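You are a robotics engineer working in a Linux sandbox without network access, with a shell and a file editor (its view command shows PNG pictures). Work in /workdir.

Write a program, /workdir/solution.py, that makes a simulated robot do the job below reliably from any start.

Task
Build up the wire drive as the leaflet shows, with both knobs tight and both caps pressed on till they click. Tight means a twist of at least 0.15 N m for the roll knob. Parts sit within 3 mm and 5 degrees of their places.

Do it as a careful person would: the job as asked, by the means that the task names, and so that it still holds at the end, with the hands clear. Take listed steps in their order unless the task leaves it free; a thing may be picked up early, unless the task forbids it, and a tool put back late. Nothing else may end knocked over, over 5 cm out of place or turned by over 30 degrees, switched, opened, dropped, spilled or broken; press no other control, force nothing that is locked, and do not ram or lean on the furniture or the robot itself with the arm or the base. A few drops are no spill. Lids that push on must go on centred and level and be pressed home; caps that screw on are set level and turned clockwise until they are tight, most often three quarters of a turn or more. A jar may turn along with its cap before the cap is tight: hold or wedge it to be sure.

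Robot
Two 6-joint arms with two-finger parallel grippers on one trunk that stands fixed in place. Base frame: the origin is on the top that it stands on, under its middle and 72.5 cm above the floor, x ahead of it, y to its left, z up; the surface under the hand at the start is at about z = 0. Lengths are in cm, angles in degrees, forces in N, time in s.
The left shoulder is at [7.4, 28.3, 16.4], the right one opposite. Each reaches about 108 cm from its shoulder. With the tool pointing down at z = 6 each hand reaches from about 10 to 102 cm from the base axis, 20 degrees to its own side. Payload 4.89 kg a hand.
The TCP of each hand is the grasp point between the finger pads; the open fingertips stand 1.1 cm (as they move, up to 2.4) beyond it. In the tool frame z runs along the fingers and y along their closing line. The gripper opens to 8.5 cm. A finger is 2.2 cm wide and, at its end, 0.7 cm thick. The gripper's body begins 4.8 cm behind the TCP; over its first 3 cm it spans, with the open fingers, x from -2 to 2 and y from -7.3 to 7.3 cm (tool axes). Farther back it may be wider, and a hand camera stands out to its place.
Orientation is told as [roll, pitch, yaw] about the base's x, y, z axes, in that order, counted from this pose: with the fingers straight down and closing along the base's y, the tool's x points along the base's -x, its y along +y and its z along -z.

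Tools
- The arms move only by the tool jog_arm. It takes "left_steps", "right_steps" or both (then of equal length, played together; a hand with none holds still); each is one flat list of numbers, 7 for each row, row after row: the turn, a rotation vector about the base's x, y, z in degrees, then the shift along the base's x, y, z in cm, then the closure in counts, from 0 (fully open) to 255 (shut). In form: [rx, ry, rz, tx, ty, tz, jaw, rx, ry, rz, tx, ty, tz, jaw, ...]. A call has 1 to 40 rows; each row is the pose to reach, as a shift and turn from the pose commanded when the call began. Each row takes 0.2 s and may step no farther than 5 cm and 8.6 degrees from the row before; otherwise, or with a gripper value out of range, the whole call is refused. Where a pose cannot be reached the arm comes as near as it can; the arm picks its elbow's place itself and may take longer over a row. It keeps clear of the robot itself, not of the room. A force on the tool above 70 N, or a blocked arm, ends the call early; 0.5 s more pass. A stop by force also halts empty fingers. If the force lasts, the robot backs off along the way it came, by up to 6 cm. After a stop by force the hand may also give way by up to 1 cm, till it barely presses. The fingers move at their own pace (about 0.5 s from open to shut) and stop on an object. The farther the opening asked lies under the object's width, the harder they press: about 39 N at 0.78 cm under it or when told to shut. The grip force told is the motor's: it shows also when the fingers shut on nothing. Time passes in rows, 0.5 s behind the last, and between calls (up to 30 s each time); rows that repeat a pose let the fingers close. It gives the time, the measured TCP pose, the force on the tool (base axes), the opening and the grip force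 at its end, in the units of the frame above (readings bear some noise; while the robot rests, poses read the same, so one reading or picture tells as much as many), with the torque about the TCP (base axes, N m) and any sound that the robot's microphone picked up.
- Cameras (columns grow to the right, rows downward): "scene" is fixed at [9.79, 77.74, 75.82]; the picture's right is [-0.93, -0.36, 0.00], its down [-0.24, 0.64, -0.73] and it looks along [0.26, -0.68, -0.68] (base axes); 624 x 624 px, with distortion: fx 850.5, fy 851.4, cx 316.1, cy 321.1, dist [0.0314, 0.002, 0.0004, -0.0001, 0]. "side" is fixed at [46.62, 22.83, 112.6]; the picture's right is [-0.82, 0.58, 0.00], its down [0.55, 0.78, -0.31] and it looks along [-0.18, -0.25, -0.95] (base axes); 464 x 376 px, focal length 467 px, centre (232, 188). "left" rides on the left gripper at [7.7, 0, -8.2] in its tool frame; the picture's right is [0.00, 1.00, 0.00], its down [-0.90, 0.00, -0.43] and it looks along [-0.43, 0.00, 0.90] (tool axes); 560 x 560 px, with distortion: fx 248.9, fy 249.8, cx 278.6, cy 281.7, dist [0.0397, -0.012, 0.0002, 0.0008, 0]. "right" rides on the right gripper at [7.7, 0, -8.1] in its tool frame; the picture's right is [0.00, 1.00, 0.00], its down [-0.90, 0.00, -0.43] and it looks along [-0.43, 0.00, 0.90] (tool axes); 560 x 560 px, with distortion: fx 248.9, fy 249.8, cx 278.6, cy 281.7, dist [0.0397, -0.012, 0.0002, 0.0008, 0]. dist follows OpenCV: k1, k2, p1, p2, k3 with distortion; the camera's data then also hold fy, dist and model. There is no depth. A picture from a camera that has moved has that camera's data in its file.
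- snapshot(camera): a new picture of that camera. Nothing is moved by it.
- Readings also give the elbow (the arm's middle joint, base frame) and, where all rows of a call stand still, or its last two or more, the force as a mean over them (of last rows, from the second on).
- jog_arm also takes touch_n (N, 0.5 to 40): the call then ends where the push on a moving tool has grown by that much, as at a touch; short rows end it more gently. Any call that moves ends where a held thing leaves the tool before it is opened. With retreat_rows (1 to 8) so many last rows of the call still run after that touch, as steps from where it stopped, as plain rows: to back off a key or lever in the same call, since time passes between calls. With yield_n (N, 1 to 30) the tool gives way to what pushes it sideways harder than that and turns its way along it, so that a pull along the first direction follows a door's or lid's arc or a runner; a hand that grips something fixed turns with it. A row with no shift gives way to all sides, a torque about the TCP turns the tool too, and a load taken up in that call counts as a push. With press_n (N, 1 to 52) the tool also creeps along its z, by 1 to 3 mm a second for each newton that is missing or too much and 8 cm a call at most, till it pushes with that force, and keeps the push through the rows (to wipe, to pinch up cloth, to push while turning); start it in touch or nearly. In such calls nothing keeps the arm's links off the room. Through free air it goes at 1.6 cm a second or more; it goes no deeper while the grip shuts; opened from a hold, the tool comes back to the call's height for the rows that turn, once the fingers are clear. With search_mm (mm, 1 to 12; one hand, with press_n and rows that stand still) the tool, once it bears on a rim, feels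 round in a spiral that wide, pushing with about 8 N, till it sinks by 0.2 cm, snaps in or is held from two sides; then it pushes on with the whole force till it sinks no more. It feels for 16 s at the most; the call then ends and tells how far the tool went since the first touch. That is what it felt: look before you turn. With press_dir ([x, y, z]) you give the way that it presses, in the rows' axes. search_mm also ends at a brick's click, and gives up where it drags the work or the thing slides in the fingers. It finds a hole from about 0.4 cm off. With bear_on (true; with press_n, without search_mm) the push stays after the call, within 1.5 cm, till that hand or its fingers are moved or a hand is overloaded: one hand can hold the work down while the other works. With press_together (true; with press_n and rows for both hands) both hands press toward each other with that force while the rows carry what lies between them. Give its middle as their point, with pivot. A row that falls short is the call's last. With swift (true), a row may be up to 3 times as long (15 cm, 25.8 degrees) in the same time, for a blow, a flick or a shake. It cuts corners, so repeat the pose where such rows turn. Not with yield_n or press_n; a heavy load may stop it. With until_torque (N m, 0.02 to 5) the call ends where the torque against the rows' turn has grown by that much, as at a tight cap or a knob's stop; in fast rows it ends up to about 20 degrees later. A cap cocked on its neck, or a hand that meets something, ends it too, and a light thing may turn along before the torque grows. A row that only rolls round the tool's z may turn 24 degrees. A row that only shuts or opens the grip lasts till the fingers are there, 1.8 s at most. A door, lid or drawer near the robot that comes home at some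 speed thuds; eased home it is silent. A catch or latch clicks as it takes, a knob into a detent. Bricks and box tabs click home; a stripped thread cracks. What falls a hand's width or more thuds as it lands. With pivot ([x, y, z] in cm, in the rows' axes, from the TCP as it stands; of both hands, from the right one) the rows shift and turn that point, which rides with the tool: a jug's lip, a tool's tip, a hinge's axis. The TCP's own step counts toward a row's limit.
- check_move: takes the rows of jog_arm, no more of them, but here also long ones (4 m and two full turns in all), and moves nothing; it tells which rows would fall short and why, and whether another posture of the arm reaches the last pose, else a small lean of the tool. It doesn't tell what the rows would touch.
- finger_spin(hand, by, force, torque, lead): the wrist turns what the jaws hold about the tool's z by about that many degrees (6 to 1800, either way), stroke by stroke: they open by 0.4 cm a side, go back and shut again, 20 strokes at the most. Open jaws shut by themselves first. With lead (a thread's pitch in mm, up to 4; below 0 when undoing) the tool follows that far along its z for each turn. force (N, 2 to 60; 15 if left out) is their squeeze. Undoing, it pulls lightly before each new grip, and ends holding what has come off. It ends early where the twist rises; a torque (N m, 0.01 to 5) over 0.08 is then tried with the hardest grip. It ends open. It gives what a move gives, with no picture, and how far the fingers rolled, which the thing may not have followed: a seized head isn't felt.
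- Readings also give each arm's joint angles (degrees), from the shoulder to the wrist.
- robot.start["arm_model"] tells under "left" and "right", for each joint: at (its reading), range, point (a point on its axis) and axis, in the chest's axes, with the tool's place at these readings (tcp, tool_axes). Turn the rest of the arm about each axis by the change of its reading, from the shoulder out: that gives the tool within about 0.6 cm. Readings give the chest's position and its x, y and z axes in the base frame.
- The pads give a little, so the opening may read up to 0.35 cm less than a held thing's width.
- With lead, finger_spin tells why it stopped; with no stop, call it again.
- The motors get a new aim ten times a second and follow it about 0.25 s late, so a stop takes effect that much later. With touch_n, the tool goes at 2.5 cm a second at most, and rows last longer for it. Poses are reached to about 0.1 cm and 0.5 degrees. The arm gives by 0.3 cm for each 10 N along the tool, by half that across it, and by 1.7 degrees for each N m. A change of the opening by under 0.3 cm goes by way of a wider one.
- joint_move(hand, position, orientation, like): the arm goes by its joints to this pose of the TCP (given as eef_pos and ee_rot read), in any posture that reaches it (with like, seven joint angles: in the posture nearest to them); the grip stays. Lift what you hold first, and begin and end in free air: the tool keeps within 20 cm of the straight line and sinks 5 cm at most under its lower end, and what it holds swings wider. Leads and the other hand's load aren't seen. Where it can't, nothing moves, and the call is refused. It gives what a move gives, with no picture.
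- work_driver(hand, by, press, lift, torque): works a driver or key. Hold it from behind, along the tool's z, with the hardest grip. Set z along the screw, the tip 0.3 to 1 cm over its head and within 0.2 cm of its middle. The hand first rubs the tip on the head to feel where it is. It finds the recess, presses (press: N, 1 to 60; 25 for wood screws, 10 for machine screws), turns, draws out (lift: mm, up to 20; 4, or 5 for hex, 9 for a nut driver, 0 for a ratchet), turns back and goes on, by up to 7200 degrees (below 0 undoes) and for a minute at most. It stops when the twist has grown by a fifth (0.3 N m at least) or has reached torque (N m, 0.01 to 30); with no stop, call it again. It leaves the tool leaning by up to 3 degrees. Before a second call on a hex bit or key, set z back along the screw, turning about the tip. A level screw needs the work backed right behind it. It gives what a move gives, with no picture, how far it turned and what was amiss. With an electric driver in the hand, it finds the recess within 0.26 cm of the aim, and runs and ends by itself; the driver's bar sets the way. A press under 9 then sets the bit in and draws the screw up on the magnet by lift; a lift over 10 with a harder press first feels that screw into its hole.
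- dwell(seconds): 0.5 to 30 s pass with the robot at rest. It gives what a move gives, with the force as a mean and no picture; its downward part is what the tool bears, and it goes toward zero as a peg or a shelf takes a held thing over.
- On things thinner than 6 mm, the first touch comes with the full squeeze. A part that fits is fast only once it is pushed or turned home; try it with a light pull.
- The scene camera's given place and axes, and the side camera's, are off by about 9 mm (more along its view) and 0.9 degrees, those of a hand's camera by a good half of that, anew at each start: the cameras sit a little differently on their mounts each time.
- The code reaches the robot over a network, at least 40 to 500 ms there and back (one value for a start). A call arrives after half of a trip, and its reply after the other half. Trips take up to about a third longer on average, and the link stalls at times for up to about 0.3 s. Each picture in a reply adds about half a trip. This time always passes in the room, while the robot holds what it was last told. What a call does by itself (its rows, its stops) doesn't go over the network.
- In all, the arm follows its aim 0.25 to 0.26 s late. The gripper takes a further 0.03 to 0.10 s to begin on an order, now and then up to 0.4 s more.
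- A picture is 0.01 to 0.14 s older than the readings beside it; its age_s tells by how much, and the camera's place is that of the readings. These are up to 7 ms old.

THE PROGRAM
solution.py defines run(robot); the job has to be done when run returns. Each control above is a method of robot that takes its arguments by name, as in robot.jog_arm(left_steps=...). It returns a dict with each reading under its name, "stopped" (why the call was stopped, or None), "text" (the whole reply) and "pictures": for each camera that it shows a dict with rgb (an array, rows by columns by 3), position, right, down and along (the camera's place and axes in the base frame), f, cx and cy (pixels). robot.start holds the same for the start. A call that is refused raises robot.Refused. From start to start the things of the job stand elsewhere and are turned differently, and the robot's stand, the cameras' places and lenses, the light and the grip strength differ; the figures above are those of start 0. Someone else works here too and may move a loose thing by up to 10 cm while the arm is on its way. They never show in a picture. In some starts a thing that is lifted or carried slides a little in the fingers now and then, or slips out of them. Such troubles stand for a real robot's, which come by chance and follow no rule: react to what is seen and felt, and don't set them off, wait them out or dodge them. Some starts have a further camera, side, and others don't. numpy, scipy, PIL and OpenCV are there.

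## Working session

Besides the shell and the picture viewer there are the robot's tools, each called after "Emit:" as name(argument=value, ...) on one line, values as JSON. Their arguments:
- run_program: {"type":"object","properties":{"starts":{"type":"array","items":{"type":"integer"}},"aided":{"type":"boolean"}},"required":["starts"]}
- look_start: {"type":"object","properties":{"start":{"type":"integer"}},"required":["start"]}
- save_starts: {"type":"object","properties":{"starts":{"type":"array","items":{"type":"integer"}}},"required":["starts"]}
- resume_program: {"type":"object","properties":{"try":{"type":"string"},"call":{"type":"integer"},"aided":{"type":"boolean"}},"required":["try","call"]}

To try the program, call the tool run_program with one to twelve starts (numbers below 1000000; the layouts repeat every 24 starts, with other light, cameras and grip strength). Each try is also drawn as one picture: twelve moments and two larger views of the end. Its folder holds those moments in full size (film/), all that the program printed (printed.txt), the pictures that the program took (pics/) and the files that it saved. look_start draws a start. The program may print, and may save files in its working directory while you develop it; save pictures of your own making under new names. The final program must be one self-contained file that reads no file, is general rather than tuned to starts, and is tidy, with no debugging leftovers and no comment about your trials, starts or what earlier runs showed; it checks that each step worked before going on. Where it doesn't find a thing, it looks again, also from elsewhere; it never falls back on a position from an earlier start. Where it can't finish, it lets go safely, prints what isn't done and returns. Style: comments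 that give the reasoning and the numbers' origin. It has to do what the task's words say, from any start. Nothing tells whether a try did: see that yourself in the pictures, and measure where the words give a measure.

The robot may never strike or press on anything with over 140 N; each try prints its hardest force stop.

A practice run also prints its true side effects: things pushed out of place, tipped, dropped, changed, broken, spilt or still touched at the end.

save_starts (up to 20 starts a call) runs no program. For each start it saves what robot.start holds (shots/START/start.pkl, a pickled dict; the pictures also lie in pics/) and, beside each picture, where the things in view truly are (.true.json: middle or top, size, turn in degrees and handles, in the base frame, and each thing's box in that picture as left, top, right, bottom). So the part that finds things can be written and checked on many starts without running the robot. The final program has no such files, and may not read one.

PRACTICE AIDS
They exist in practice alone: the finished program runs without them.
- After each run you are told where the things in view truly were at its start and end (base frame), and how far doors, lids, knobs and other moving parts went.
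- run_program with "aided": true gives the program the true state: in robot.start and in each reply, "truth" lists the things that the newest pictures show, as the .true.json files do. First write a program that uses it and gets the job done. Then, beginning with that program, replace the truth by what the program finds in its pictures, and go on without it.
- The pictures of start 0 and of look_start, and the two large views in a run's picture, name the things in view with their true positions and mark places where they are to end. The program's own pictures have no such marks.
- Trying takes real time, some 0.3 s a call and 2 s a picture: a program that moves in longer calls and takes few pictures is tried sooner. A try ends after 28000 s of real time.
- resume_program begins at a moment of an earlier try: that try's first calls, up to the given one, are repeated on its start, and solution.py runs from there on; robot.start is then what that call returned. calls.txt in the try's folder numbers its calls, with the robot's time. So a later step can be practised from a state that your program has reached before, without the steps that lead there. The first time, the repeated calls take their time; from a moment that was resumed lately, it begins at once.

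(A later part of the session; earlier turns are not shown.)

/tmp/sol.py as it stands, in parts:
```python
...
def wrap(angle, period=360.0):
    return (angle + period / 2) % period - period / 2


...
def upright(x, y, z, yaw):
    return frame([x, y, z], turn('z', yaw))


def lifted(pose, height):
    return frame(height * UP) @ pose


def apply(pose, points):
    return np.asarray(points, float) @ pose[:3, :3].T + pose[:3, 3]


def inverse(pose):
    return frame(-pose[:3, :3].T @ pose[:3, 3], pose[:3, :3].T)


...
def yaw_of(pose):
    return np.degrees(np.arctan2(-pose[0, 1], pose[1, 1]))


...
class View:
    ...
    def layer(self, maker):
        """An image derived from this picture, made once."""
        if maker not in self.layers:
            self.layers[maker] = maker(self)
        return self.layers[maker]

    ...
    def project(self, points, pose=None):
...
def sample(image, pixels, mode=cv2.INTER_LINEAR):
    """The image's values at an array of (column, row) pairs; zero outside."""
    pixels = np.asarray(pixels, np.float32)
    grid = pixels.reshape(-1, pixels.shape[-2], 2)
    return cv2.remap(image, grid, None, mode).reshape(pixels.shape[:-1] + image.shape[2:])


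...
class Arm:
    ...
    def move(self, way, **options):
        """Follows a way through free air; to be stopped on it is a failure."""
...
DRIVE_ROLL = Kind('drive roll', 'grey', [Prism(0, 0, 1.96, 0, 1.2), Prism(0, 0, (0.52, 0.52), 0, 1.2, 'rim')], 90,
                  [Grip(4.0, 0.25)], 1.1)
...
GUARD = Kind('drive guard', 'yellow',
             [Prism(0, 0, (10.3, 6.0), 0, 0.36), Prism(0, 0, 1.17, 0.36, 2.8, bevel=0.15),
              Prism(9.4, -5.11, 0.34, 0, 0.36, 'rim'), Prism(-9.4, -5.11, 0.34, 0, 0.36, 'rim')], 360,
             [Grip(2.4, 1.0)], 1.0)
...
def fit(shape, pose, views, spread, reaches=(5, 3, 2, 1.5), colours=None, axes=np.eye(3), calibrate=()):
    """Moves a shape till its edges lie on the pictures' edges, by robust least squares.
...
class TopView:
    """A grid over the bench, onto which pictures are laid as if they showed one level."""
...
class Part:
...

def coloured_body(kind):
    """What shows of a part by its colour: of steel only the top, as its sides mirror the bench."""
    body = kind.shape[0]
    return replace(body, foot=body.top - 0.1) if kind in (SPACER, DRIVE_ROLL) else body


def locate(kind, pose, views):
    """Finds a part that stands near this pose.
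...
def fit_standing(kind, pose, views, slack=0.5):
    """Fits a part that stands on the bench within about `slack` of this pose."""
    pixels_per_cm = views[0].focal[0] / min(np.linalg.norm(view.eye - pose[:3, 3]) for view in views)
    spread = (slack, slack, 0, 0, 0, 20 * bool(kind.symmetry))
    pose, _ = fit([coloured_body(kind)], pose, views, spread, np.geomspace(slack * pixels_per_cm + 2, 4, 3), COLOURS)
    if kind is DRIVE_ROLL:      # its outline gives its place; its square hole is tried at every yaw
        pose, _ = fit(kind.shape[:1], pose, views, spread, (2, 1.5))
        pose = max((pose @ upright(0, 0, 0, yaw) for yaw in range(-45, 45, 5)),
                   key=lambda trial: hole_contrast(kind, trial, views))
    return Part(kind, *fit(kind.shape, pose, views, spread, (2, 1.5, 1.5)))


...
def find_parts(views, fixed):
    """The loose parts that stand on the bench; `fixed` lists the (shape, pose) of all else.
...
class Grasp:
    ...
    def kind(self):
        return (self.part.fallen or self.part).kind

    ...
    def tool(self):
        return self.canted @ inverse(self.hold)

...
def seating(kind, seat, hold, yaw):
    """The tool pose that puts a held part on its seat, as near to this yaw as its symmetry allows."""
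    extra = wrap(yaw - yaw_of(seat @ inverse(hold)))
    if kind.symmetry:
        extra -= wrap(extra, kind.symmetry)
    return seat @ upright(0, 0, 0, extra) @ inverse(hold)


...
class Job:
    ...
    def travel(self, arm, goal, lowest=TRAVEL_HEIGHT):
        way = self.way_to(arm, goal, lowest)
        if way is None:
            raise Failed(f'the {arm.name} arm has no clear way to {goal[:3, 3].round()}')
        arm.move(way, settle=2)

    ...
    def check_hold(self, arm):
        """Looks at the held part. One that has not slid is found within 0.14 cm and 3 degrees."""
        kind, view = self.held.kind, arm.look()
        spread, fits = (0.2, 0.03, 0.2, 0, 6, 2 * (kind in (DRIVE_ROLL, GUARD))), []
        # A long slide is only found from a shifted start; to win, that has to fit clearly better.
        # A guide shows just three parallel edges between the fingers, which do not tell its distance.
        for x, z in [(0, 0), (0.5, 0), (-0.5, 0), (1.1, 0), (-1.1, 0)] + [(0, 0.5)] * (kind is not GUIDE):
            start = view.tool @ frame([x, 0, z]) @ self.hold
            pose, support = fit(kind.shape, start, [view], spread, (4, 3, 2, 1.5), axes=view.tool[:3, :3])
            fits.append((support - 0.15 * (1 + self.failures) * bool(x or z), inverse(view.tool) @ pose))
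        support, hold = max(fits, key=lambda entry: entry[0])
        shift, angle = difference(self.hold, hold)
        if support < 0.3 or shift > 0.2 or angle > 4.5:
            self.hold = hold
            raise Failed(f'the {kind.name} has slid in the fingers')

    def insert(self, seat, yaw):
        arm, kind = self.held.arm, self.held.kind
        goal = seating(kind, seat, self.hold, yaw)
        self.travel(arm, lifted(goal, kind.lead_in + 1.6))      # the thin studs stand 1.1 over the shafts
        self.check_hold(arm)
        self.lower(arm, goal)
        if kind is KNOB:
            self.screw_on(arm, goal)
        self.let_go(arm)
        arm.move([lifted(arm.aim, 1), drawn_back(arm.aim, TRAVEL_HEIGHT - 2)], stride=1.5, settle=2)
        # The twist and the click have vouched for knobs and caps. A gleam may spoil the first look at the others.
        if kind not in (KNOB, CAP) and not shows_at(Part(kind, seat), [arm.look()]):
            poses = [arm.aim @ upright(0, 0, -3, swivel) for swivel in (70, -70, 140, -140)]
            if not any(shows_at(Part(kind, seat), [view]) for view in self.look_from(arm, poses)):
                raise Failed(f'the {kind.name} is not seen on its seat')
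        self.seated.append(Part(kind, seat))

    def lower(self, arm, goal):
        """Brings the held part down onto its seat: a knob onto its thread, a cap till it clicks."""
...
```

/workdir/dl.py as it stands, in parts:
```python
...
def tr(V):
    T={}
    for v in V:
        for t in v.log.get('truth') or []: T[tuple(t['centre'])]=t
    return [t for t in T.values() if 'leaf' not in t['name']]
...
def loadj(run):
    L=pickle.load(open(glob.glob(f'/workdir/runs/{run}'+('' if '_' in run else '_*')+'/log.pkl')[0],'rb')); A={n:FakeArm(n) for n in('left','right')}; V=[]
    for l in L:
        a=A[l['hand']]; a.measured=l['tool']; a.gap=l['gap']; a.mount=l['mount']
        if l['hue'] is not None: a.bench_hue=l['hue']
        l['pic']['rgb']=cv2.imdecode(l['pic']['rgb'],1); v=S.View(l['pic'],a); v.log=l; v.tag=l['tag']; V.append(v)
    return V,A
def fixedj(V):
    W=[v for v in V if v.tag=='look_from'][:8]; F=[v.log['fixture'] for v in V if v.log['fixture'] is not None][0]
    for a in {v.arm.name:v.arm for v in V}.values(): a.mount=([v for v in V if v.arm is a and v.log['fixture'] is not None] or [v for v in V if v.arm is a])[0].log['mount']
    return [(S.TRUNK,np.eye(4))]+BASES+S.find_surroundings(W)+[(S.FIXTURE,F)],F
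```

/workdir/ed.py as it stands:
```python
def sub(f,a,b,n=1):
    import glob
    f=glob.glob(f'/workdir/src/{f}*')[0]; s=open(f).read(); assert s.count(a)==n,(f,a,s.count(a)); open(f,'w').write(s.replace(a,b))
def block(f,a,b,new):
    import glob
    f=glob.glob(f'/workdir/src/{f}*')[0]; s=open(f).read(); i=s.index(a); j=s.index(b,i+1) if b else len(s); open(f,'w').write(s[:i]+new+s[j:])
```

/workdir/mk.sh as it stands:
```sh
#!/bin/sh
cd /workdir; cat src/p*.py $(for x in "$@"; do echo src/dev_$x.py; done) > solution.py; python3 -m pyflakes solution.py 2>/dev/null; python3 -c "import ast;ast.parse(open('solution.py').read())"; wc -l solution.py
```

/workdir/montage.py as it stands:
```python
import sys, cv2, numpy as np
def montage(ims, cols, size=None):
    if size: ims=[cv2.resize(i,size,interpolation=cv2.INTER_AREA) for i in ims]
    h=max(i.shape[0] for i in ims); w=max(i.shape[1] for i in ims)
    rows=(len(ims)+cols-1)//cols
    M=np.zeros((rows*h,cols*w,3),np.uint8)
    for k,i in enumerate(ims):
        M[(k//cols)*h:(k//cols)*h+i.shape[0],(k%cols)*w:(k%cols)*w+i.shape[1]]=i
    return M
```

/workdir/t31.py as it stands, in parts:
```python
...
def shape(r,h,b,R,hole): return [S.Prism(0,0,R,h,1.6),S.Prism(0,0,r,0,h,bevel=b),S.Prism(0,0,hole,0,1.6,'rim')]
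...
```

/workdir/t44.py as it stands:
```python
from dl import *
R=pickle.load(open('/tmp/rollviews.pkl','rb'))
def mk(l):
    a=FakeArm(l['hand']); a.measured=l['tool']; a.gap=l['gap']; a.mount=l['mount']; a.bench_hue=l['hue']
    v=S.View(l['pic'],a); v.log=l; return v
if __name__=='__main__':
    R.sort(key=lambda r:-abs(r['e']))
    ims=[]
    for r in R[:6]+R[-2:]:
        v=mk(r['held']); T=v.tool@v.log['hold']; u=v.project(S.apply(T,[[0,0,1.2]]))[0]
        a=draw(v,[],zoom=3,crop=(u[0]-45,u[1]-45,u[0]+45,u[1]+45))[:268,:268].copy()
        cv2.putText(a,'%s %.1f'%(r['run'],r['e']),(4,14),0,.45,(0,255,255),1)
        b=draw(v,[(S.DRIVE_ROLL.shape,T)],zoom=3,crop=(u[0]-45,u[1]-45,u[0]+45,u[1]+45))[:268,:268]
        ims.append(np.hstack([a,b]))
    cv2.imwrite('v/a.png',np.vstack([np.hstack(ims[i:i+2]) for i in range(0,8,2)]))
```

```bash
cd /workdir && cat src/p5_plan.py
```

```text
# ---------------------------------------------------------------------------- room for the hand

# From the robot's arm model: the wrist's middle lies 24.2 behind the TCP, 13.3 beside the plane
# of the upper arm and forearm, and 10 from the axis of the forearm's end. Its housings are 6 in radius.
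WRIST_BACK, WRIST_ASIDE, WRIST_AHEAD, WRIST_RADIUS = 24.2, 13.3, 10.0, 6.0
TWIST_LIMIT = 165       # the last joint ends at 175
TRAVEL_HEIGHT = 16.5    # what is held then clears the fixture's highest pins by 1.5


@lru_cache(maxsize=None)
def hand_points(gap):
    """Points on the hand's surface in the tool frame, closest together at the fingertips."""
    profile = finger_profile(gap)[::-1]
    points = []
    for z in np.r_[profile[-1, 0] - np.arange(0, 3, 0.4), np.arange(-1.5, -8, -0.9)]:
        half, inner, outer = [np.interp(z, profile[:, 0], column) for column in profile[:, 1:].T]
        points += [(x, side * y, z) for side in (1, -1) for x in np.linspace(-half, half, 7)
                   for y in np.linspace(inner, outer, 3 if z > -3 else 7)]
    # The palm and flange are some 4.6 in radius; the camera is a 4.5 cube behind its lens.
    # Their undersides are filled in closely enough for no pin of the fixture to pass between the points.
    rings = [(radius, -8) for radius in np.arange(2.6, 4.7, 0.5)] + [(4.6, z) for z in np.arange(-9.5, -22, -2)]
    points += [(radius * np.cos(a), radius * np.sin(a), z) for radius, z in rings for a in np.radians(range(0, 360, 9))]
    cube = [(x, y, z) for z, count in ((0.5, 8), (-1, 4), (-2.5, 4), (-4, 4))
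            for x, y in product(np.linspace(-2.3, 2.3, count), repeat=2)]
    return np.vstack([points, apply(CAMERA_MOUNT, cube)])


def gaps(points, obstacles):
    """How far each point is from the obstacles, each of which is taken to reach down to the bench."""
    return np.min([distance_to(shape, pose, points, endless=True) for shape, pose in obstacles], 0)


def gap_between(points, obstacles):
    return gaps(points, obstacles).min()


def lean_of(pose):
    return np.degrees(np.arcsin(np.clip(pose[2, 0], -1, 1)))


def arm_heading(arm, pose):
    """Which way the arm's plane points when the tool is at this pose."""
    wrist = apply(pose, [0, 0, -WRIST_BACK])[:2] - arm.base
    aside = np.arcsin(min(WRIST_ASIDE / np.hypot(*wrist), 1.0))
    return np.degrees(np.arctan2(wrist[1], wrist[0]) + arm.side * aside)


def twist_of(arm, pose):
    """About the last joint's angle at this pose."""
    return wrap(yaw_of(pose) - arm_heading(arm, pose))


def wrist_room(arm, pose, obstacles):
    """How far the wrist and the forearm's end stay from the tall ones among the obstacles."""
    tall = [(shape, where) for shape, where in obstacles if shape is WALL or shape is LEAFLET or shape is FIXTURE]
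    ahead, across, _ = turn('z', arm_heading(arm, pose)).T
    back, middle = np.cross(across, pose[:3, 2]), apply(pose, [0, 0, -WRIST_BACK])
    second = middle + WRIST_AHEAD * back / np.linalg.norm(back)
    forearm = [second + arm.side * WRIST_ASIDE * across - length * ahead for length in (0, 8, 16)]
    return gap_between(np.array([middle, second] + forearm), tall) - WRIST_RADIUS if tall else np.inf


def hand_room(tool, gap, obstacles):
    return gap_between(apply(tool, hand_points(round(gap, 1))), obstacles)


def in_sight(tool, point, obstacles):
    """Whether the hand's camera has a free line of sight to this point."""
    return gap_between(np.linspace(point, apply(tool, CAMERA_MOUNT[:3, 3]), 15), obstacles) > 0.5


def drawn_back(pose, height):
    """The pose drawn back along the fingers till it is at least this high."""
    return pose @ frame([0, 0, min((height - pose[2, 3]) / pose[2, 2], 0)])


def swing(arm, first, last, turning):
    """A way from one high pose to another, round the arm's own base.

    Going round keeps the hand out of the ring near the base that it cannot reach. The twist goes
    straight from one value to the other, so the last joint never passes its end; `turning`
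    gives the part of the way (from, to) in which it does so.
    """
    ends = []
    for pose, near in ((first, arm.twist), (last, 0)):
        x, y = pose[:2, 3] - arm.base
        twist = near + wrap(twist_of(arm, pose) - near)
        ends.append(np.array([np.hypot(x, y), np.arctan2(y, x), pose[2, 3], twist, lean_of(pose)]))
    change = ends[1] - ends[0]
    count = int(np.ceil(max(difference(first, last)[0] / 6, abs(change[3]) / 25 / np.ptp(turning), 2)))
    way = [first]
    for k in range(1, count):
        radius, bearing, z = (ends[0] + change * k / count)[:3]
        twist, lean = (ends[0] + change * np.interp(k / count, turning, (0, 1)))[3:]
        x, y = arm.base + radius * np.array([np.cos(bearing), np.sin(bearing)])
        yaw = twist + np.degrees(bearing)
        for _ in range(4):      # a leaning tool's yaw moves its wrist, and so the arm's heading
            yaw = twist + arm_heading(arm, tool_pose(x, y, z, yaw, lean))
        way.append(tool_pose(x, y, z, yaw, lean))
    return way + [last]


def clear_ways(arm, goal, obstacles, load=np.zeros((0, 3)), lowest=TRAVEL_HEIGHT):
    """Ways up, across and down to the goal on which hand, wrist and load (points in the tool frame) touch nothing."""
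    points = np.vstack([hand_points(round(arm.gap, 1))[::2], load])

    def room(pose):
        return [gap_between(apply(pose, points), obstacles), wrist_room(arm, pose, obstacles)]

    def free(way, ends):
        """It keeps 1.2 off, tried every 1.5 so that no pin is passed over. If an end is closer, it may stay as close."""
        needed = np.min([[1.4, 1.4]] + [room(end) for end in ends], 0) - 0.2
        return all(np.all(room(pose) > needed) for leg in zip(way, way[1:]) for pose in between(*leg, 1.5))

    def exits(pose, height):
        """A leaning hand leaves along its fingers or straight up."""
        ways = [drawn_back(pose, height), lifted(pose, max(height - pose[2, 3], 0))]
        ways = ways[:1] if difference(*ways)[0] < 2 else ways
        return [end for end in ways if free([pose, end], [pose])]

    for height in sorted({lowest, TRAVEL_HEIGHT, 24, 33}):
        for turning, first, last in product([(0, 1), (0.5, 1), (0, 0.5)], exits(arm.aim, height), exits(goal, height)):
            way = swing(arm, first, last, turning)
            if free(way, [first, last] if height >= TRAVEL_HEIGHT else []):     # a low way gets no such leave
                yield way + [goal]


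# ---------------------------------------------------------------------------- choosing a grasp

HOVER = 3.5         # this far over a grasp the fingertips clear the tallest loose part (3.0)
LEAN_RANGE = -30, 60    # beyond these leans the camera or the palm would touch the bench
PLAY = 0.6          # the least by which the fingers open wider than a part
# The least lean toward its own base with which a hand gets down so near to that base, by check_move.
REACH_RADIUS, REACH_LEAN = (13, 15, 19, 25, 25.5), (50, 35, 20, 20, 0)


@dataclass(eq=False)
class Grasp:
    arm: Arm
    part: Part
    grip: Grip
    yaw: float          # of the hand, in the part's frame
    lean: float = 0.0   # in the plane of the pads
    cant: float = 0.0   # across it: this tips the part a little as the pads close on it
    aside: float = 0.0  # how far beside the pads' middle the part is taken
    room: float = 0.0   # round the hand
    merit: float = 0.0

    @property
    def kind(self):
        return (self.part.fallen or self.part).kind

    @property
    def tips(self):
        """The fingertips' height; of a canted hand, the lower finger stays 0.15 over the bench."""
        return max(self.grip.tips, 0.15 + (self.grip.width / 2 + 1.0) * abs(np.sin(np.radians(self.cant))))

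    @property
    def back(self):
        """How far from the pads' middle the part is taken. They are 2.2 wide: leaning, their low corners take it."""
        return 0.83 * np.clip(self.lean / 30, -1, 1) + self.aside

    @property
    def rise(self):
        """How far over those corners the fingertips pass the part's axis."""
        return (1.1 * np.sign(self.lean) - self.back) * np.sin(np.radians(self.lean))

    @property
    def top(self):
        """The part's height where it is taken."""
        return max(prism.top for prism in self.part.kind.shape if abs(prism.x - self.grip.along) < np.max(prism.half))

    @property
    def cover(self):
        """How much of the part's side the higher finger covers."""
        return self.top - self.tips - abs(self.rise) - self.grip.width / 2 * abs(np.sin(np.radians(self.cant)))

    @property
    def hold(self):
        """The part's pose in the tool frame."""
        tips = tool_pose(self.grip.along, 0, self.tips + self.rise, self.yaw, self.lean)
        return inverse(tips @ frame([self.back, 0, -tip_length(self.grip.width)]))

    @property
    def canted(self):
        """The part's pose, turned by the cant about the middle of what the pads cover."""
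        pivot = upright(self.grip.along, 0, (self.tips + self.top) / 2, self.yaw)
        return self.part.pose @ pivot @ frame(np.zeros(3), turn('x', self.cant)) @ inverse(pivot)

    @property
    def tool(self):
        return self.canted @ inverse(self.hold)

    @property
    def hover(self):
        return self.canted @ frame(HOVER * UP) @ inverse(self.hold)


def suits(arm, tool):
    """A first guess at whether the arm gets to this pose; check_move has the last word."""
    x, y = tool[:2, 3] - arm.base
    least = np.interp(np.hypot(x, y), REACH_RADIUS, REACH_LEAN)
    outward = abs(wrap(yaw_of(tool) - np.degrees(np.arctan2(y, x)))) < 50
    at_other_base = np.linalg.norm(tool[:2, 3] - arm.base * [1, -1]) < 28
    return abs(twist_of(arm, tool)) < TWIST_LIMIT and not at_other_base and (
        least == 0 or outward and lean_of(tool) > least - 8)


# Attitudes as (lean, cant, aside), from the one that is fit for seating to those for tight corners.
UPRIGHT = [(0, 0, 0)]
LEANING = [(lean, 0, 0) for lean in (-25, 0, 20, 35, 50, 60)]
CANTED = [(lean, cant, aside) for lean in (0, 20, 45) for cant in (-20, -12, -5, 0, 5, 12, 20) for aside in (-0.6, 0, 0.6)]


def grasps(arms, part, obstacles, grips, attitudes):
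    """All grasps of a part that leave the hand room, each with its merit."""
    for grip in grips:
        for yaw, attitude in product(grip.yaws, attitudes):
            grasp = Grasp(None, part, grip, yaw, *attitude)
            if grasp.cover < 0.3 or abs(grasp.back) > 1.0:      # the hand's place is only sure to 0.1
                continue
            tool = grasp.tool
            able = [arm for arm in arms if suits(arm, tool) and wrist_room(arm, tool, obstacles) > 0.5]
            room = hand_room(tool, grip.width + PLAY, obstacles) if able else 0
            if room > 0.15 and (not grasp.cant or hand_room(grasp.hover, grip.width + PLAY, obstacles) > 0.15):
                seen = in_sight(grasp.hover, apply(part.pose, [grip.along, 0, 1]), obstacles)
                merit = (min(room, 0.4) + 0.6 * min(room, 1.0) + min(grasp.cover, 0.5) + 0.6 * seen + 0.2 * grip.exact
                         + part.support - 0.006 * abs(grasp.lean) - 0.02 * abs(grasp.cant) - 0.4 * abs(grasp.aside))
                for arm in able:
                    stretch = max(np.linalg.norm(tool[:2, 3] - arm.base), 35)
                    yield replace(grasp, arm=arm, room=room, merit=merit - 0.004 * stretch - 0.0005 * abs(twist_of(arm, tool)))


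def seating(kind, seat, hold, yaw):
    """The tool pose that puts a held part on its seat, as near to this yaw as its symmetry allows."""
    extra = wrap(yaw - yaw_of(seat @ inverse(hold)))
    if kind.symmetry:
        extra -= wrap(extra, kind.symmetry)
    return seat @ upright(0, 0, 0, extra) @ inverse(hold)
```

```bash
cd /workdir && ls runs | tail -14; ls runs/031_start1044 runs/031_start1044/film; head -c 1500 runs/031_start1044/printed.txt; cat tv.sh; cat ed.py; cat src/p6_stray.py | head -150
```

```text
030_start87
030_start92
031_start1036
031_start1037
031_start1038
031_start1039
031_start1040
031_start1041
031_start1042
031_start1043
031_start1044
031_start1045
031_start1046
031_start1047
runs/031_start1044:
calls.txt
film
film.png
pics
printed.txt
solution.py

runs/031_start1044/film:
00_0s.png
01_43s.png
02_84s.png
03_129s.png
04_185s.png
05_266s.png
06_330s.png
07_465s.png
08_641s.png
09_850s.png
10_1082s.png
11_1230s.png
Trouble: a pressure arm is not where it was.
Trouble: the left arm did not get through: stopped in row 8 (left hand): the held thing left the tool; the commanded pose is now the measured one.
The wire drive is built up.
#!/bin/sh
# condensed trace: tv.sh run from to
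grep -v "check_move" runs/$1/trace.txt | grep -v "touch_n': 6.*\[\]$" | sed "s/ cpu [0-9.]*//; s/jog_arm //; s/ 0.00|/|/g; s/stopped in row [0-9]* ([a-z]* hand)://; s/  */ /g" | cut -c1-${4:-200} | sed -n "${2:-1},${3:-999}p"
def sub(f,a,b,n=1):
    import glob
    f=glob.glob(f'/workdir/src/{f}*')[0]; s=open(f).read(); assert s.count(a)==n,(f,a,s.count(a)); open(f,'w').write(s.replace(a,b))
def block(f,a,b,new):
    import glob
    f=glob.glob(f'/workdir/src/{f}*')[0]; s=open(f).read(); i=s.index(a); j=s.index(b,i+1) if b else len(s); open(f,'w').write(s[:i]+new+s[j:])


# ---------------------------------------------------------------------------- parts that have fallen

def odd_spots(kind, views, z):
    """Places over the bench where the kind's colour shows at this level, hidden masks apart; the likeliest first."""
    top = TopView(*WORKSPACE, 0.4)
    # The floor beside the bench and the arms' base plates behind x = 0 have such colours too.
    bare = cv2.erode((top.section(views, 0.2)[0] < 0.3).astype(np.uint8), np.ones((5, 5))) * (top.points[..., 0] > 0)
    bench = cv2.fillConvexPoly(np.zeros_like(bare), cv2.convexHull(np.argwhere(bare)[:, ::-1]), 1)
    # Nearly all views must show something there, but metal may mirror a lamp in half of them.
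    colours = top.section(views, z)[1]
    score = bench * colours.sum(2) ** 5 * np.sqrt(colours[..., COLOURS.index(kind.colour)])
    score = cv2.blur(score, (int(kind.radius / 0.4),) * 2)
    while score.max() > 0.25:
        spot = top.points[np.unravel_index(score.argmax(), score.shape)]
        score[np.linalg.norm(top.points - spot, axis=2) < max(kind.radius, 4)] = 0
        yield np.r_[spot, z]


def attitudes_of(kind, step=22.5):
    """Rotations some `step` degrees apart, without those in which the outline repeats."""
    for tilt in np.arange(0, 91 if kind.reversible else 181, step):
        for bearing in np.linspace(0, 360, max(round(360 / step * np.sin(np.radians(tilt))), 1), endpoint=False):
            for spin in np.arange(0, kind.symmetry or 1, step):
                yield turn('z', bearing) @ turn('y', tilt) @ turn('z', spin)


def edge_maps(view, colour, slack):
    """Eight images, one under the other, of where an edge runs in each direction within `slack` pixels."""
    image = view.layer(contrast_image) if colour == 'grey' else 30 * view.layer(colour_layers) * (np.array(COLOURS) == colour)
    down, right = np.gradient(cv2.GaussianBlur(image, (0, 0), 1.0), axis=(0, 1))
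    slopes = [np.linalg.norm(right * np.cos(a) + down * np.sin(a), axis=2) for a in np.radians(np.arange(0, 180, 22.5))]
    free, window = view.layer(finger_mask) + view.hidden == 0, np.ones((2 * int(slack) + 1,) * 2, np.uint8)
    return np.vstack([cv2.dilate(np.clip((slopes[k - 4] - 2 * slopes[k]) / 3, 0, 1) * free, window) for k in range(8)])


def rough_poses(kind, spot, floor, views):
    """Slides the outline of each attitude through a grid round the spot; lists the poses, the best first."""
    cell = 0.16 * kind.radius       # about what the rim moves in half a step between attitudes
    steps = np.arange(-1, 1.01, cell / max(3.2, 0.6 * kind.radius)) * max(3.2, 0.6 * kind.radius)
    grid = np.stack(np.meshgrid(steps, steps, steps[abs(steps) < 0.7 * steps[-1]]), -1).reshape(-1, len(steps), 3)
    starts = [frame(spot, rotation) @ frame(-kind.shape[0].top / 2 * UP) for rotation in attitudes_of(kind)]
    hits, counts = np.zeros((len(starts), *grid.shape[:2]), np.float32), np.ones(len(starts))
    window = np.stack(np.meshgrid(*[np.arange(-24, 25)] * 2), -1)
    for view in views:
        stride = cell * view.focal[0] / np.linalg.norm(view.eye - spot)
        maps = edge_maps(view, kind.colour, 0.8 * stride)
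        shifts = (view.project(spot + grid) - view.project(spot)) / stride + 24
        for k, pose in enumerate(starts):
            edges = shape_edges(kind.shape if kind.reversible else kind.shape[:1], pose, view.eye)
            edges = (edges if kind.colour == 'grey' else edges[edges[:, 2].any(1)])[::2]
            pixels = view.project(edges[:, 0])
            run = view.project(edges[:, 0] + 0.01 * edges[:, 1]) - pixels
            pixels[:, 1] += view.size * (np.round(np.arctan2(run[:, 1], run[:, 0]) * 8 / np.pi) % 8)
            response = sample(maps, pixels[:, None] + stride * window.reshape(-1, 2), cv2.INTER_NEAREST).sum(0)
            hits[k] += sample(response.reshape(window.shape[:2]), shifts)
            counts[k] += len(edges)
    grid, lowest = grid.reshape(-1, 3), np.array([Part(kind, pose).lowest for pose in starts])
    hits = hits.reshape(len(starts), -1) / counts[:, None] * (lowest[:, None] + grid[:, 2] > floor - 1.3 * cell)
    return [frame(grid[hits[k].argmax()]) @ starts[k] for k in np.argsort(-hits.max(1))]


def fit_fallen(kind, pose, floor, views):
    """Fits a part with all six freedoms. It counts for less if it is mostly hidden, or sunk into the floor."""
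    slack = 0.25 * kind.radius
    pixels, spread = slack * views[0].focal[0] / np.linalg.norm(views[0].eye - pose[:3, 3]), (slack,) * 3 + (15,) * 3
    if kind.colour != 'grey':
        pose, _ = fit(kind.shape[:1], pose, views, spread, np.geomspace(pixels + 4, 4, 3), [kind.colour])
    pose, support = fit(kind.shape, pose, views, spread, (5, 4, 3, 2, 1.5))
    shown = sum(len(outline(view, kind.shape, pose)) for view in views)
    whole = sum(len(shape_edges(kind.shape, pose, view.eye)) for view in views)
    sunk = max(floor - Part(kind, pose).lowest - 0.15, 0)
    return Part(kind, pose, support * min(shown / whole / 0.5, 1) * np.exp(-sunk / slack))


# The holes that tell a guide's or a cap's ends apart: the mouth, the way that it faces, and how far
# beside it (along y) the surface is whole.
MOUTHS = {GUIDE: [((0.98 * side, 0, 1.4), (side, 0, 0), 0.4) for side in (1, -1)], CAP: [((0, 0, 0), (0, 0, -1), 0.62)]}


def right_end_up(part, views):
    """Of a pose and the same end for end: the one whose holes lie where it is dark, or else the more upright."""
    def merit(pose):
        darkness, weights = 0.0, 0.3
        for (mouth, outward, beside), view in product(MOUTHS.get(part.kind, []), views):
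            points = apply(pose, np.add(mouth, [(0, 0, 0), (0, beside, 0), (0, -beside, 0)]))
            sight = view.eye - points[0]
            weight = max(pose[:3, :3] @ outward @ sight / np.linalg.norm(sight) - 0.3, 0)
            light = sample(view.rgb, view.project(points)).sum(1) + 1
            darkness, weights = darkness + weight * (1 - light[0] / light[1:].min()), weights + weight
        return darkness / weights + 0.04 * pose[2, 2]

    if not part.kind.reversible:
        return part
    return replace(part, pose=max(part.pose, part.pose @ frame(part.kind.height * UP, turn('x', 180)), key=merit))


def search(kind, spot, views):
    """The best match for a part that lies within some 3 cm of the spot, in any attitude."""
    views = [view for view in views if sample(1 - view.layer(finger_mask), view.project([spot]))[0] > 0]
    if not views:
        return Part(kind, frame(spot), 0.0)
    floor = PLATE_TOP * (spot[2] > PLATE_TOP)
    poses = rough_poses(kind, spot, floor, views)
    count = int(np.sqrt(len(poses)) / 2) + 3        # the best few are refined, and some upright ones in any case
    poses = poses[:count] + [pose for pose in poses[count:] if tilt_of(pose) < 1][:4]
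    parts = [fit_fallen(kind, pose, floor, views) for pose in poses]
    # An axle or a handle fits less well than a bare underside, which must not win for that alone.
    return right_end_up(max(parts, key=lambda part: part.support + 0.06 * part.pose[2, 2] * (kind.symmetry == 360)), views)


def stand_ins(part):
    """Upright parts that stand in for a fallen one in planning: one for each way to close on it level."""
    ways = [(apply(part.pose, prism.surface()), turn('z', spin)[:, 1], 0.1 if prism.round else 0.72)
            for prism in part.kind.shape if prism.shows != 'rim' for spin in range(0, 180, 5 if prism.round else 90)]
    floor = max(part.lowest, 0)
    for points, way, slope in ways + [(part.surface, UP, 0.5)]:
        across, middle = part.pose[:3, :3] @ way, (points.min(0) + points.max(0)) / 2
        pose = upright(*middle[:2], 0, np.degrees(np.arctan2(-across[0], across[1])))
        width = np.ptp(points @ pose[:3, 1])
        if abs(across[2]) < slope and width < OPEN - 1.2:
            # The fingertips reach past its middle, so that they hold a curved side too.
            heights = {max(middle[2] - depth, floor + 0.2) for depth in (0.1, 0.5, 0.9)}
            grips = [Grip(width, tips, (0, 180), exact=False) for tips in heights]
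            shape = [Prism(0, 0, width / 2, floor, points[:, 2].max())]
            yield Part(replace(part.kind, shape=shape, grips=grips), pose, fallen=part)


def upright_lean(hold):
    """The lean of the hand at which a part, held so, would stand upright."""
    return np.degrees(np.arctan2(hold[0, 2], -hold[2, 2]))


def rescue_merit(grasp):
    """A grasp of a fallen part must miss the rest of it. A deep one is better, and one that can right it.

    A change of the hand's lean rights a part that is held across its own z, but not one held by its ends.
    """
    part, tool = grasp.part.fallen, grasp.tool
    if distance_to(*part.body, apply(tool, hand_points(round(grasp.grip.width + PLAY, 1)))).min() < 0.05:
        return None
    hold = inverse(tool) @ part.pose
    short = upright_lean(hold) - np.clip(upright_lean(hold), *LEAN_RANGE) if abs(hold[1, 2]) < 0.5 else 150
    return grasp.merit - 0.02 * abs(short) - 0.8 * (grasp.grip.tips - part.lowest)
```

```bash
cd /workdir && cp -r src src_bak5 && python3 - <<'E'
from ed import *
sub('p4','''def coloured_body(kind):''','''def squared(pose, views):
    """A drive roll's pose, turned about its axis till its square hole runs as it does in the pictures.

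    The direction of each slope on its face counts fourfold, so that the hole's four sides add up.
    From close by, that is good to 0.6 degrees.
    """
    face, total = TopView((-0.9, -0.9), (0.9, 0.9), 0.02).points, 0
    points = apply(pose, np.dstack([face, np.full(face.shape[:2], DRIVE_ROLL.height)]))
    for view in views:
        image = cv2.GaussianBlur(sample(view.layer(contrast_image), view.project(points), cv2.INTER_CUBIC), (0, 0), 1.5)
        along, across = np.gradient(image, axis=(0, 1))
        twofold = ((along + 1j * across) ** 2).sum(2)[np.linalg.norm(face, axis=2) < 0.85]     # the corners lie at 0.74
        total += np.sum(abs(twofold) ** 0.75 * np.exp(2j * np.angle(twofold)))
    return pose @ upright(0, 0, 0, np.angle(total, deg=True) / 4)


def coloured_body(kind):''')
sub('p4','''    spread = (slack, slack, 0, 0, 0, 20 * bool(kind.symmetry))
''','''    spread = (slack, slack, 0, 0, 0, 20 * (kind.symmetry > 90))
''')
block('p4','    if kind is DRIVE_ROLL:      # its outline','    return Part(kind, *fit(kind.shape','''    if kind is DRIVE_ROLL:      # its outline gives its place, and its hole the yaw
        pose = squared(fit(kind.shape[:1], pose, views, spread, (2, 1.5))[0], views)
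''')
sub('p7','''        spread, fits = (0.2, 0.03, 0.2, 0, 6, 2 * (kind in (DRIVE_ROLL, GUARD))), []
''','''        if kind is DRIVE_ROLL:      # it may have rolled a little as the pads closed, and its shaft leaves it 5 degrees of play
            self.hold = inverse(view.tool) @ squared(view.tool @ self.hold, [view])
        spread, fits = (0.2, 0.03, 0.2, 0, 6, 2 * (kind is GUARD)), []
''')
sub('p7','''        goal = seating(kind, seat, self.hold, yaw)
        self.travel(arm, lifted(goal, kind.lead_in + 1.6))      # the thin studs stand 1.1 over the shafts
        self.check_hold(arm)
        self.lower(arm, goal)
''','''        above = kind.lead_in + 1.6      # the thin studs stand 1.1 over the shafts
        self.travel(arm, lifted(seating(kind, seat, self.hold, yaw), above))
        self.check_hold(arm)
        goal = seating(kind, seat, self.hold, yaw)
        if kind is DRIVE_ROLL:
            arm.move([lifted(goal, above)], settle=1)
        self.lower(arm, goal)
''')
E
./mk.sh log
cat > t47.py <<'E'
from t44 import *
K=S.DRIVE_ROLL
E=[];H=[]
for r in R:
    u=mk(r['hover']); ts=[t for t in u.log['truth'] or [] if t['name']=='drive roll' and t['centre'][2]<1]
    t=min(ts,key=lambda t:np.linalg.norm(np.array(t['centre'])[:2]-u.tool[:2,3]))
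    p=min([p for n,p in u.log['loose'] if n=='drive roll'],key=lambda p:np.linalg.norm(p[:2,3]-t['centre'][:2]))
    q=S.locate(K,p,[u]); E.append((S.wrap(t['yaw']-S.yaw_of(q.pose),90),q.support,np.linalg.norm(q.pose[:2,3]-t['centre'][:2])))
    v=mk(r['held']); T=v.tool@v.log['hold']; H.append(r['e']-S.wrap(S.yaw_of(S.squared(T,[v]))-S.yaw_of(T),90))
E=np.array(E); print(E[:,0].std(),np.sort(abs(E[:,0]))[-4:],np.sort(E[:,1])[:4],np.sort(E[:,2])[-4:]); print(np.std(H),np.sort(np.abs(H))[-4:])
E
python3 t47.py
cat > t48.py <<'E'
from dl import *
from multiprocessing import Pool
def one(run):
    V,A=loadj(run); fixed,F=fixedj(V)
    n=next(k for k,v in enumerate(V) if v.tag!='look_from'); W=V[:n]
    parts=S.find_parts(W,fixed); T=[t for t in tr(W) if t['name']=='drive roll']; o=[]
    old=[p for n_,p in V[n].log['loose'] if n_=='drive roll']
    for p in parts:
        if p.kind is S.DRIVE_ROLL:
            t=min(T,key=lambda t:np.linalg.norm(p.pose[:2,3]-t['centre'][:2])); q=min(old,key=lambda q:np.linalg.norm(p.pose[:2,3]-q[:2,3]))
            o.append('d%.2f yaw %.0f (was %.0f) sup %.2f'%(np.linalg.norm(p.pose[:2,3]-t['centre'][:2]),S.wrap(t['yaw']-S.yaw_of(p.pose),90),S.wrap(t['yaw']-S.yaw_of(q),90),p.support))
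    return run,len(parts),o
runs=[d.split('/')[1] for d in sorted(glob.glob('runs/02[01]_*/log.pkl'))]
with Pool(min(os.cpu_count(),6)) as P:
    for r in P.imap(one,runs): print(*r)
E
nproc; time python3 t48.py
```

```text
1864 solution.py
2
020_start60 16 ['d0.09 yaw -0 (was -0) sup 0.84', 'd0.06 yaw -1 (was 0) sup 0.79']
020_start61 16 ['d0.06 yaw -0 (was -2) sup 0.72', 'd0.02 yaw -0 (was -1) sup 0.81']
020_start63 16 ['d0.06 yaw 0 (was -2) sup 0.81', 'd0.12 yaw -1 (was -1) sup 0.86']
020_start64 16 ['d0.07 yaw 2 (was -0) sup 0.78', 'd0.07 yaw -0 (was 1) sup 0.73']
020_start65 16 ['d0.05 yaw -0 (was -0) sup 0.85', 'd0.10 yaw -0 (was -1) sup 0.88']
020_start66 16 ['d0.02 yaw 0 (was 0) sup 0.78', 'd0.05 yaw 0 (was -1) sup 0.81']
021_start60 16 ['d0.08 yaw -0 (was 0) sup 0.78', 'd0.15 yaw -0 (was -1) sup 0.80']
021_start67 16 ['d0.05 yaw -0 (was 1) sup 0.85', 'd0.07 yaw 1 (was 0) sup 0.85']
021_start68 16 ['d0.11 yaw -0 (was 1) sup 0.80', 'd0.04 yaw -0 (was -1) sup 0.84']
021_start69 16 ['d0.06 yaw -3 (was 2) sup 0.88', 'd0.02 yaw -1 (was -0) sup 0.84']
021_start70 16 ['d0.08 yaw 0 (was -0) sup 0.83', 'd0.08 yaw -0 (was -0) sup 0.81']
021_start71 16 ['d0.12 yaw 1 (was 1) sup 0.86', 'd0.04 yaw -1 (was -0) sup 0.79']Traceback (most recent call last):
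  File "/workdir/t47.py", line 7, in <module>
    p=min([p for n,p in u.log['loose'] if n=='drive roll'],key=lambda p:np.linalg.norm(p[:2,3]-t['centre'][:2]))
                        ~~~~~^^^^^^^^^
KeyError: 'loose'

real	0m42.332s
user	1m14.848s
sys	0m3.981s
```

```bash
cd /workdir && sed -i "s/    p=min(\[p for n,p in u.log\['loose'\].*/    p=S.upright(*(np.array(t['centre'][:2])+np.random.randn(2)*.08),0,t['yaw']+np.random.randn()*15)/" t47.py && python3 t47.py
```

```text
0.450315015634477 [0.88 0.88 1.05 1.09] [0.67 0.67 0.68 0.68] [0.09 0.09 0.1  0.1 ]
0.6173919306634937 [1.28 1.37 1.43 1.56]
```

Emit:
run_program(starts=[1044,1045,1046,71], aided=true)

```text
start 1044: the program ran to its end; ended at 1132 s after 459 calls; force stops 0; side effects: none; picture: runs/032_start1044/film.png
truly, at the start (base frame, cm): wire guide middle [46.1, 8.7, 1.2], turned 97.0 degrees; wire guide middle [16.5, 21.1, 1.2], turned 152.0 degrees; wire guide middle [19.3, -9.8, 1.2], turned -99.0 degrees; roll spacer middle [30.1, -31.9, 0.4], turned 54.0 degrees; drive roll middle [39.9, 20.1, 0.6], turned 56.0 degrees; pressure arm middle [13.9, -2.3, 1.5], turned 65.0 degrees; pressure roll middle [35.7, 9.7, 0.6], turned -54.0 degrees; roll spacer middle [8.3, -24.8, 0.4], turned -82.0 degrees; drive roll middle [24.7, -42.7, 0.6], turned 36.0 degrees; pressure arm middle [37.9, -46.4, 1.5], turned -139.0 degrees; pressure roll middle [46.6, -30.0, 0.6], turned 88.0 degrees; drive guard middle [57.8, -46.7, 1.4], turned -151.0 degrees; roll knob middle [41.5, 1.1, 0.8], turned 19.0 degrees; axle cap middle [23.8, 1.7, 0.7], turned -12.0 degrees; roll knob middle [31.9, -40.0, 0.8], turned 26.0 degrees; axle cap middle [24.3, -31.1, 0.7], turned 67.0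 degrees
truly, at the end (base frame, cm): wire guide middle [35.0, -15.0, 7.2], turned 90.0 degrees; wire guide middle [35.0, -7.0, 7.2], turned 90.0 degrees; wire guide middle [35.0, -23.0, 7.2], turned -90.0 degrees; roll spacer middle [33.0, -18.7, 6.4], turned 82.0 degrees; drive roll middle [33.0, -18.7, 7.4], turned 0.0 degrees; pressure arm middle [38.2, -9.3, 7.5], turned 51.0 degrees; pressure roll middle [36.6, -18.7, 7.4], turned -40.0 degrees; roll spacer middle [33.0, -11.3, 6.4], turned -94.0 degrees; drive roll middle [33.0, -11.3, 7.4], turned 90.0 degrees; pressure arm middle [38.2, -20.6, 7.5], turned -51.0 degrees; pressure roll middle [36.6, -11.3, 7.4], turned 118.0 degrees; drive guard middle [35.6, -15.0, 12.0], turned -90.0 degrees; roll knob middle [33.0, -11.3, 8.8], turned -23.0 degrees; axle cap middle [36.6, -18.7, 8.7], turned -3.0 degrees; roll knob middle [33.0, -18.7, 8.8], turned 36.0 degrees; axle cap middle [36.6, -11.3, 8.7], turned 83.0 degrees
Trouble: the left arm did not get through: stopped in row 8 (left hand): the held thing left the tool; the commanded pose is now the measured one.
The wire drive is built up.
seated 16 t 1132.0 calls 459

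start 1045: the program ran to its end; ended at 1252 s after 627 calls; force stops 0; side effects: none; picture: runs/032_start1045/film.png
truly, at the start (base frame, cm): wire guide middle [4.6, -12.4, 1.2], turned -82.0 degrees; wire guide middle [3.9, 11.2, 1.2], turned -27.0 degrees; wire guide middle [19.8, -3.9, 1.2], turned -108.0 degrees; roll spacer middle [21.3, 10.3, 0.4], turned 107.0 degrees; drive roll middle [47.0, 2.0, 0.6], turned 6.0 degrees; pressure arm middle [40.4, 26.3, 1.5], turned 35.0 degrees; pressure roll middle [36.7, 12.7, 0.6], turned -18.0 degrees; roll spacer middle [45.3, -18.9, 0.4], turned 28.0 degrees; drive roll middle [25.6, -42.0, 0.6], turned 18.0 degrees; pressure arm middle [22.7, -10.7, 1.5], turned 109.0 degrees; pressure roll middle [38.7, -27.4, 0.6], turned -55.0 degrees; drive guard middle [55.1, -34.2, 1.4], turned 60.0 degrees; roll knob middle [39.3, 20.2, 0.8], turned -50.0 degrees; axle cap middle [28.6, 7.5, 0.7], turned 132.0 degrees; roll knob middle [36.0, -21.5, 0.8], turned -33.0 degrees; axle cap middle [32.8, -27.7, 0.7], turned 19.0 degrees
truly, at the end (base frame, cm): wire guide middle [35.0, -13.0, 7.2], turned -90.0 degrees; wire guide middle [35.0, -4.9, 7.2], turned -90.0 degrees; wire guide middle [35.0, 3.0, 7.2], turned -90.0 degrees; roll spacer middle [33.0, -1.4, 6.4], turned 92.0 degrees; drive roll middle [33.0, -1.3, 7.4], turned 0.0 degrees; pressure arm middle [38.1, -10.6, 7.5], turned -50.0 degrees; pressure roll middle [36.6, -1.3, 7.4], turned 10.0 degrees; roll spacer middle [33.1, -8.7, 6.4], turned 42.0 degrees; drive roll middle [33.0, -8.7, 7.4], turned 90.0 degrees; pressure arm middle [38.2, 0.6, 7.5], turned 51.0 degrees; pressure roll middle [36.5, -8.7, 7.4], turned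 -37.0 degrees; drive guard middle [35.7, -5.0, 12.0], turned -90.0 degrees; roll knob middle [33.0, -1.3, 8.8], turned -108.0 degrees; axle cap middle [36.6, -1.3, 8.7], turned 142.0 degrees; roll knob middle [33.0, -8.7, 8.8], turned -25.0 degrees; axle cap middle [36.5, -8.7, 8.7], turned 41.0 degrees
Trouble: the right arm did not get through: stopped in row 12 (right hand): the held thing left the tool; the commanded pose is now the measured one.
Trouble: the right arm did not get through: stopped in row 3 (right hand): the held thing left the tool; the commanded pose is now the measured one.
Trouble: the right arm did not get through: stopped in row 4 (right hand): the held thing left the tool; the commanded pose is now the measured one.
The wire drive is built up.
seated 16 t 1252.3 calls 627

start 1046: the program ran to its end; ended at 1003 s after 410 calls; force stops 0; side effects: none; picture: runs/032_start1046/film.png
truly, at the start (base frame, cm): wire guide middle [8.7, -27.1, 1.2], turned -34.0 degrees; wire guide middle [22.8, 14.9, 1.2], turned -120.0 degrees; wire guide middle [46.1, -15.3, 1.2], turned 177.0 degrees; roll spacer middle [18.8, 17.6, 0.4], turned 91.0 degrees; drive roll middle [3.7, 8.8, 0.6], turned -160.0 degrees; pressure arm middle [38.1, 9.2, 1.5], turned 129.0 degrees; pressure roll middle [30.1, 15.2, 0.6], turned 139.0 degrees; roll spacer middle [10.5, 2.9, 0.4], turned 156.0 degrees; drive roll middle [52.2, -18.7, 0.6], turned -94.0 degrees; pressure arm middle [21.8, -41.3, 1.5], turned 157.0 degrees; pressure roll middle [10.3, -7.2, 0.6], turned 157.0 degrees; drive guard middle [42.4, -37.0, 1.4], turned 0.0 degrees; roll knob middle [30.6, 32.0, 0.8], turned -144.0 degrees; axle cap middle [17.7, 3.1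, 0.7], turned -102.0 degrees; roll knob middle [4.6, -21.6, 0.8], turned 72.0 degrees; axle cap middle [41.7, -0.6, 0.7], turned -95.0 degrees
truly, at the end (base frame, cm): wire guide middle [30.0, 3.0, 7.2], turned -90.0 degrees; wire guide middle [30.0, -13.0, 7.2], turned -91.0 degrees; wire guide middle [30.0, -5.0, 7.2], turned -90.0 degrees; roll spacer middle [28.0, -8.7, 6.4], turned 61.0 degrees; drive roll middle [28.0, -8.7, 7.4], turned -90.0 degrees; pressure arm middle [33.2, 0.6, 7.5], turned 50.0 degrees; pressure roll middle [31.6, -1.4, 7.4], turned 172.0 degrees; drive roll middle [28.0, -1.3, 7.4], turned -91.0 degrees; pressure arm middle [33.2, -10.7, 7.5], turned -50.0 degrees; pressure roll middle [31.6, -8.7, 7.4], turned 143.0 degrees; drive guard middle [30.6, -5.0, 12.0], turned -90.0 degrees; roll knob middle [28.0, -8.7, 8.8], turned 134.0 degrees; axle cap middle [31.6, -8.7, 8.7], turned -87.0 degrees; roll knob middle [28.0, -1.3, 8.8], turned 19.0 degrees; axle cap middle [31.6, -1.4, 8.7], turned -87.0 degrees
The wire drive is built up.
seated 16 t 1003.4 calls 410

start 71: the program ran to its end; ended at 1171 s after 593 calls; force stops 0; side effects: none; picture: runs/032_start71/film.png
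truly, at the start (base frame, cm): wire guide middle [30.4, 17.1, 1.2], turned -21.0 degrees; wire guide middle [38.1, -30.8, 1.2], turned -173.0 degrees; wire guide middle [43.5, 13.0, 1.2], turned 125.0 degrees; roll spacer middle [21.8, 8.5, 0.4], turned -179.0 degrees; drive roll middle [24.7, 14.7, 0.6], turned -86.0 degrees; pressure arm middle [21.3, 0.5, 1.5], turned 166.0 degrees; pressure roll middle [16.1, 23.8, 0.6], turned -123.0 degrees; roll spacer middle [28.9, -33.4, 0.4], turned 167.0 degrees; drive roll middle [46.7, 2.7, 0.6], turned -44.0 degrees; pressure arm middle [26.1, -21.4, 1.5], turned -153.0 degrees; pressure roll middle [22.8, -11.8, 0.6], turned -165.0 degrees; drive guard middle [54.6, -24.4, 1.4], turned -6.0 degrees; roll knob middle [47.7, 11.5, 0.8], turned -102.0 degrees; axle cap middle [27.8, 8.8, 0.7], turned -136.0 degrees; roll knob middle [15.8, -9.4, 0.8], turned -96.0 degrees; axle cap middle [23.7, -33.5, 0.7], turned 117.0 degrees
truly, at the end (base frame, cm): wire guide middle [35.0, -5.0, 7.2], turned -90.0 degrees; wire guide middle [35.0, -13.0, 7.2], turned -90.0 degrees; wire guide middle [35.0, 3.0, 7.2], turned 90.0 degrees; roll spacer middle [33.0, -8.7, 6.4], turned 165.0 degrees; drive roll middle [33.0, -8.7, 7.4], turned -90.0 degrees; pressure arm middle [38.2, 0.6, 7.5], turned 51.0 degrees; pressure roll middle [36.7, -1.3, 7.4], turned -109.0 degrees; roll spacer middle [33.0, -1.3, 6.4], turned -123.0 degrees; drive roll middle [33.0, -1.3, 7.4], turned -90.0 degrees; pressure arm middle [38.2, -10.7, 7.5], turned -50.0 degrees; pressure roll middle [36.6, -8.7, 7.4], turned 166.0 degrees; drive guard middle [35.6, -5.0, 12.0], turned -90.0 degrees; roll knob middle [33.0, -1.3, 8.8], turned -140.0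 degrees; axle cap middle [36.6, -8.7, 8.7], turned -101.0 degrees; roll knob middle [33.0, -8.7, 8.8], turned -134.0 degrees; axle cap middle [36.6, -1.3, 8.7], turned 161.0 degrees
Trouble: the left arm did not get through: stopped in row 8 (left hand): the held thing left the tool; the commanded pose is now the measured one.
Trouble: the left arm did not get through: stopped in row 1 (left hand): the held thing left the tool; the commanded pose is now the measured one.
Trouble: the drive guard has slid in the fingers.
The wire drive is built up.
seated 16 t 1170.5 calls 593
```

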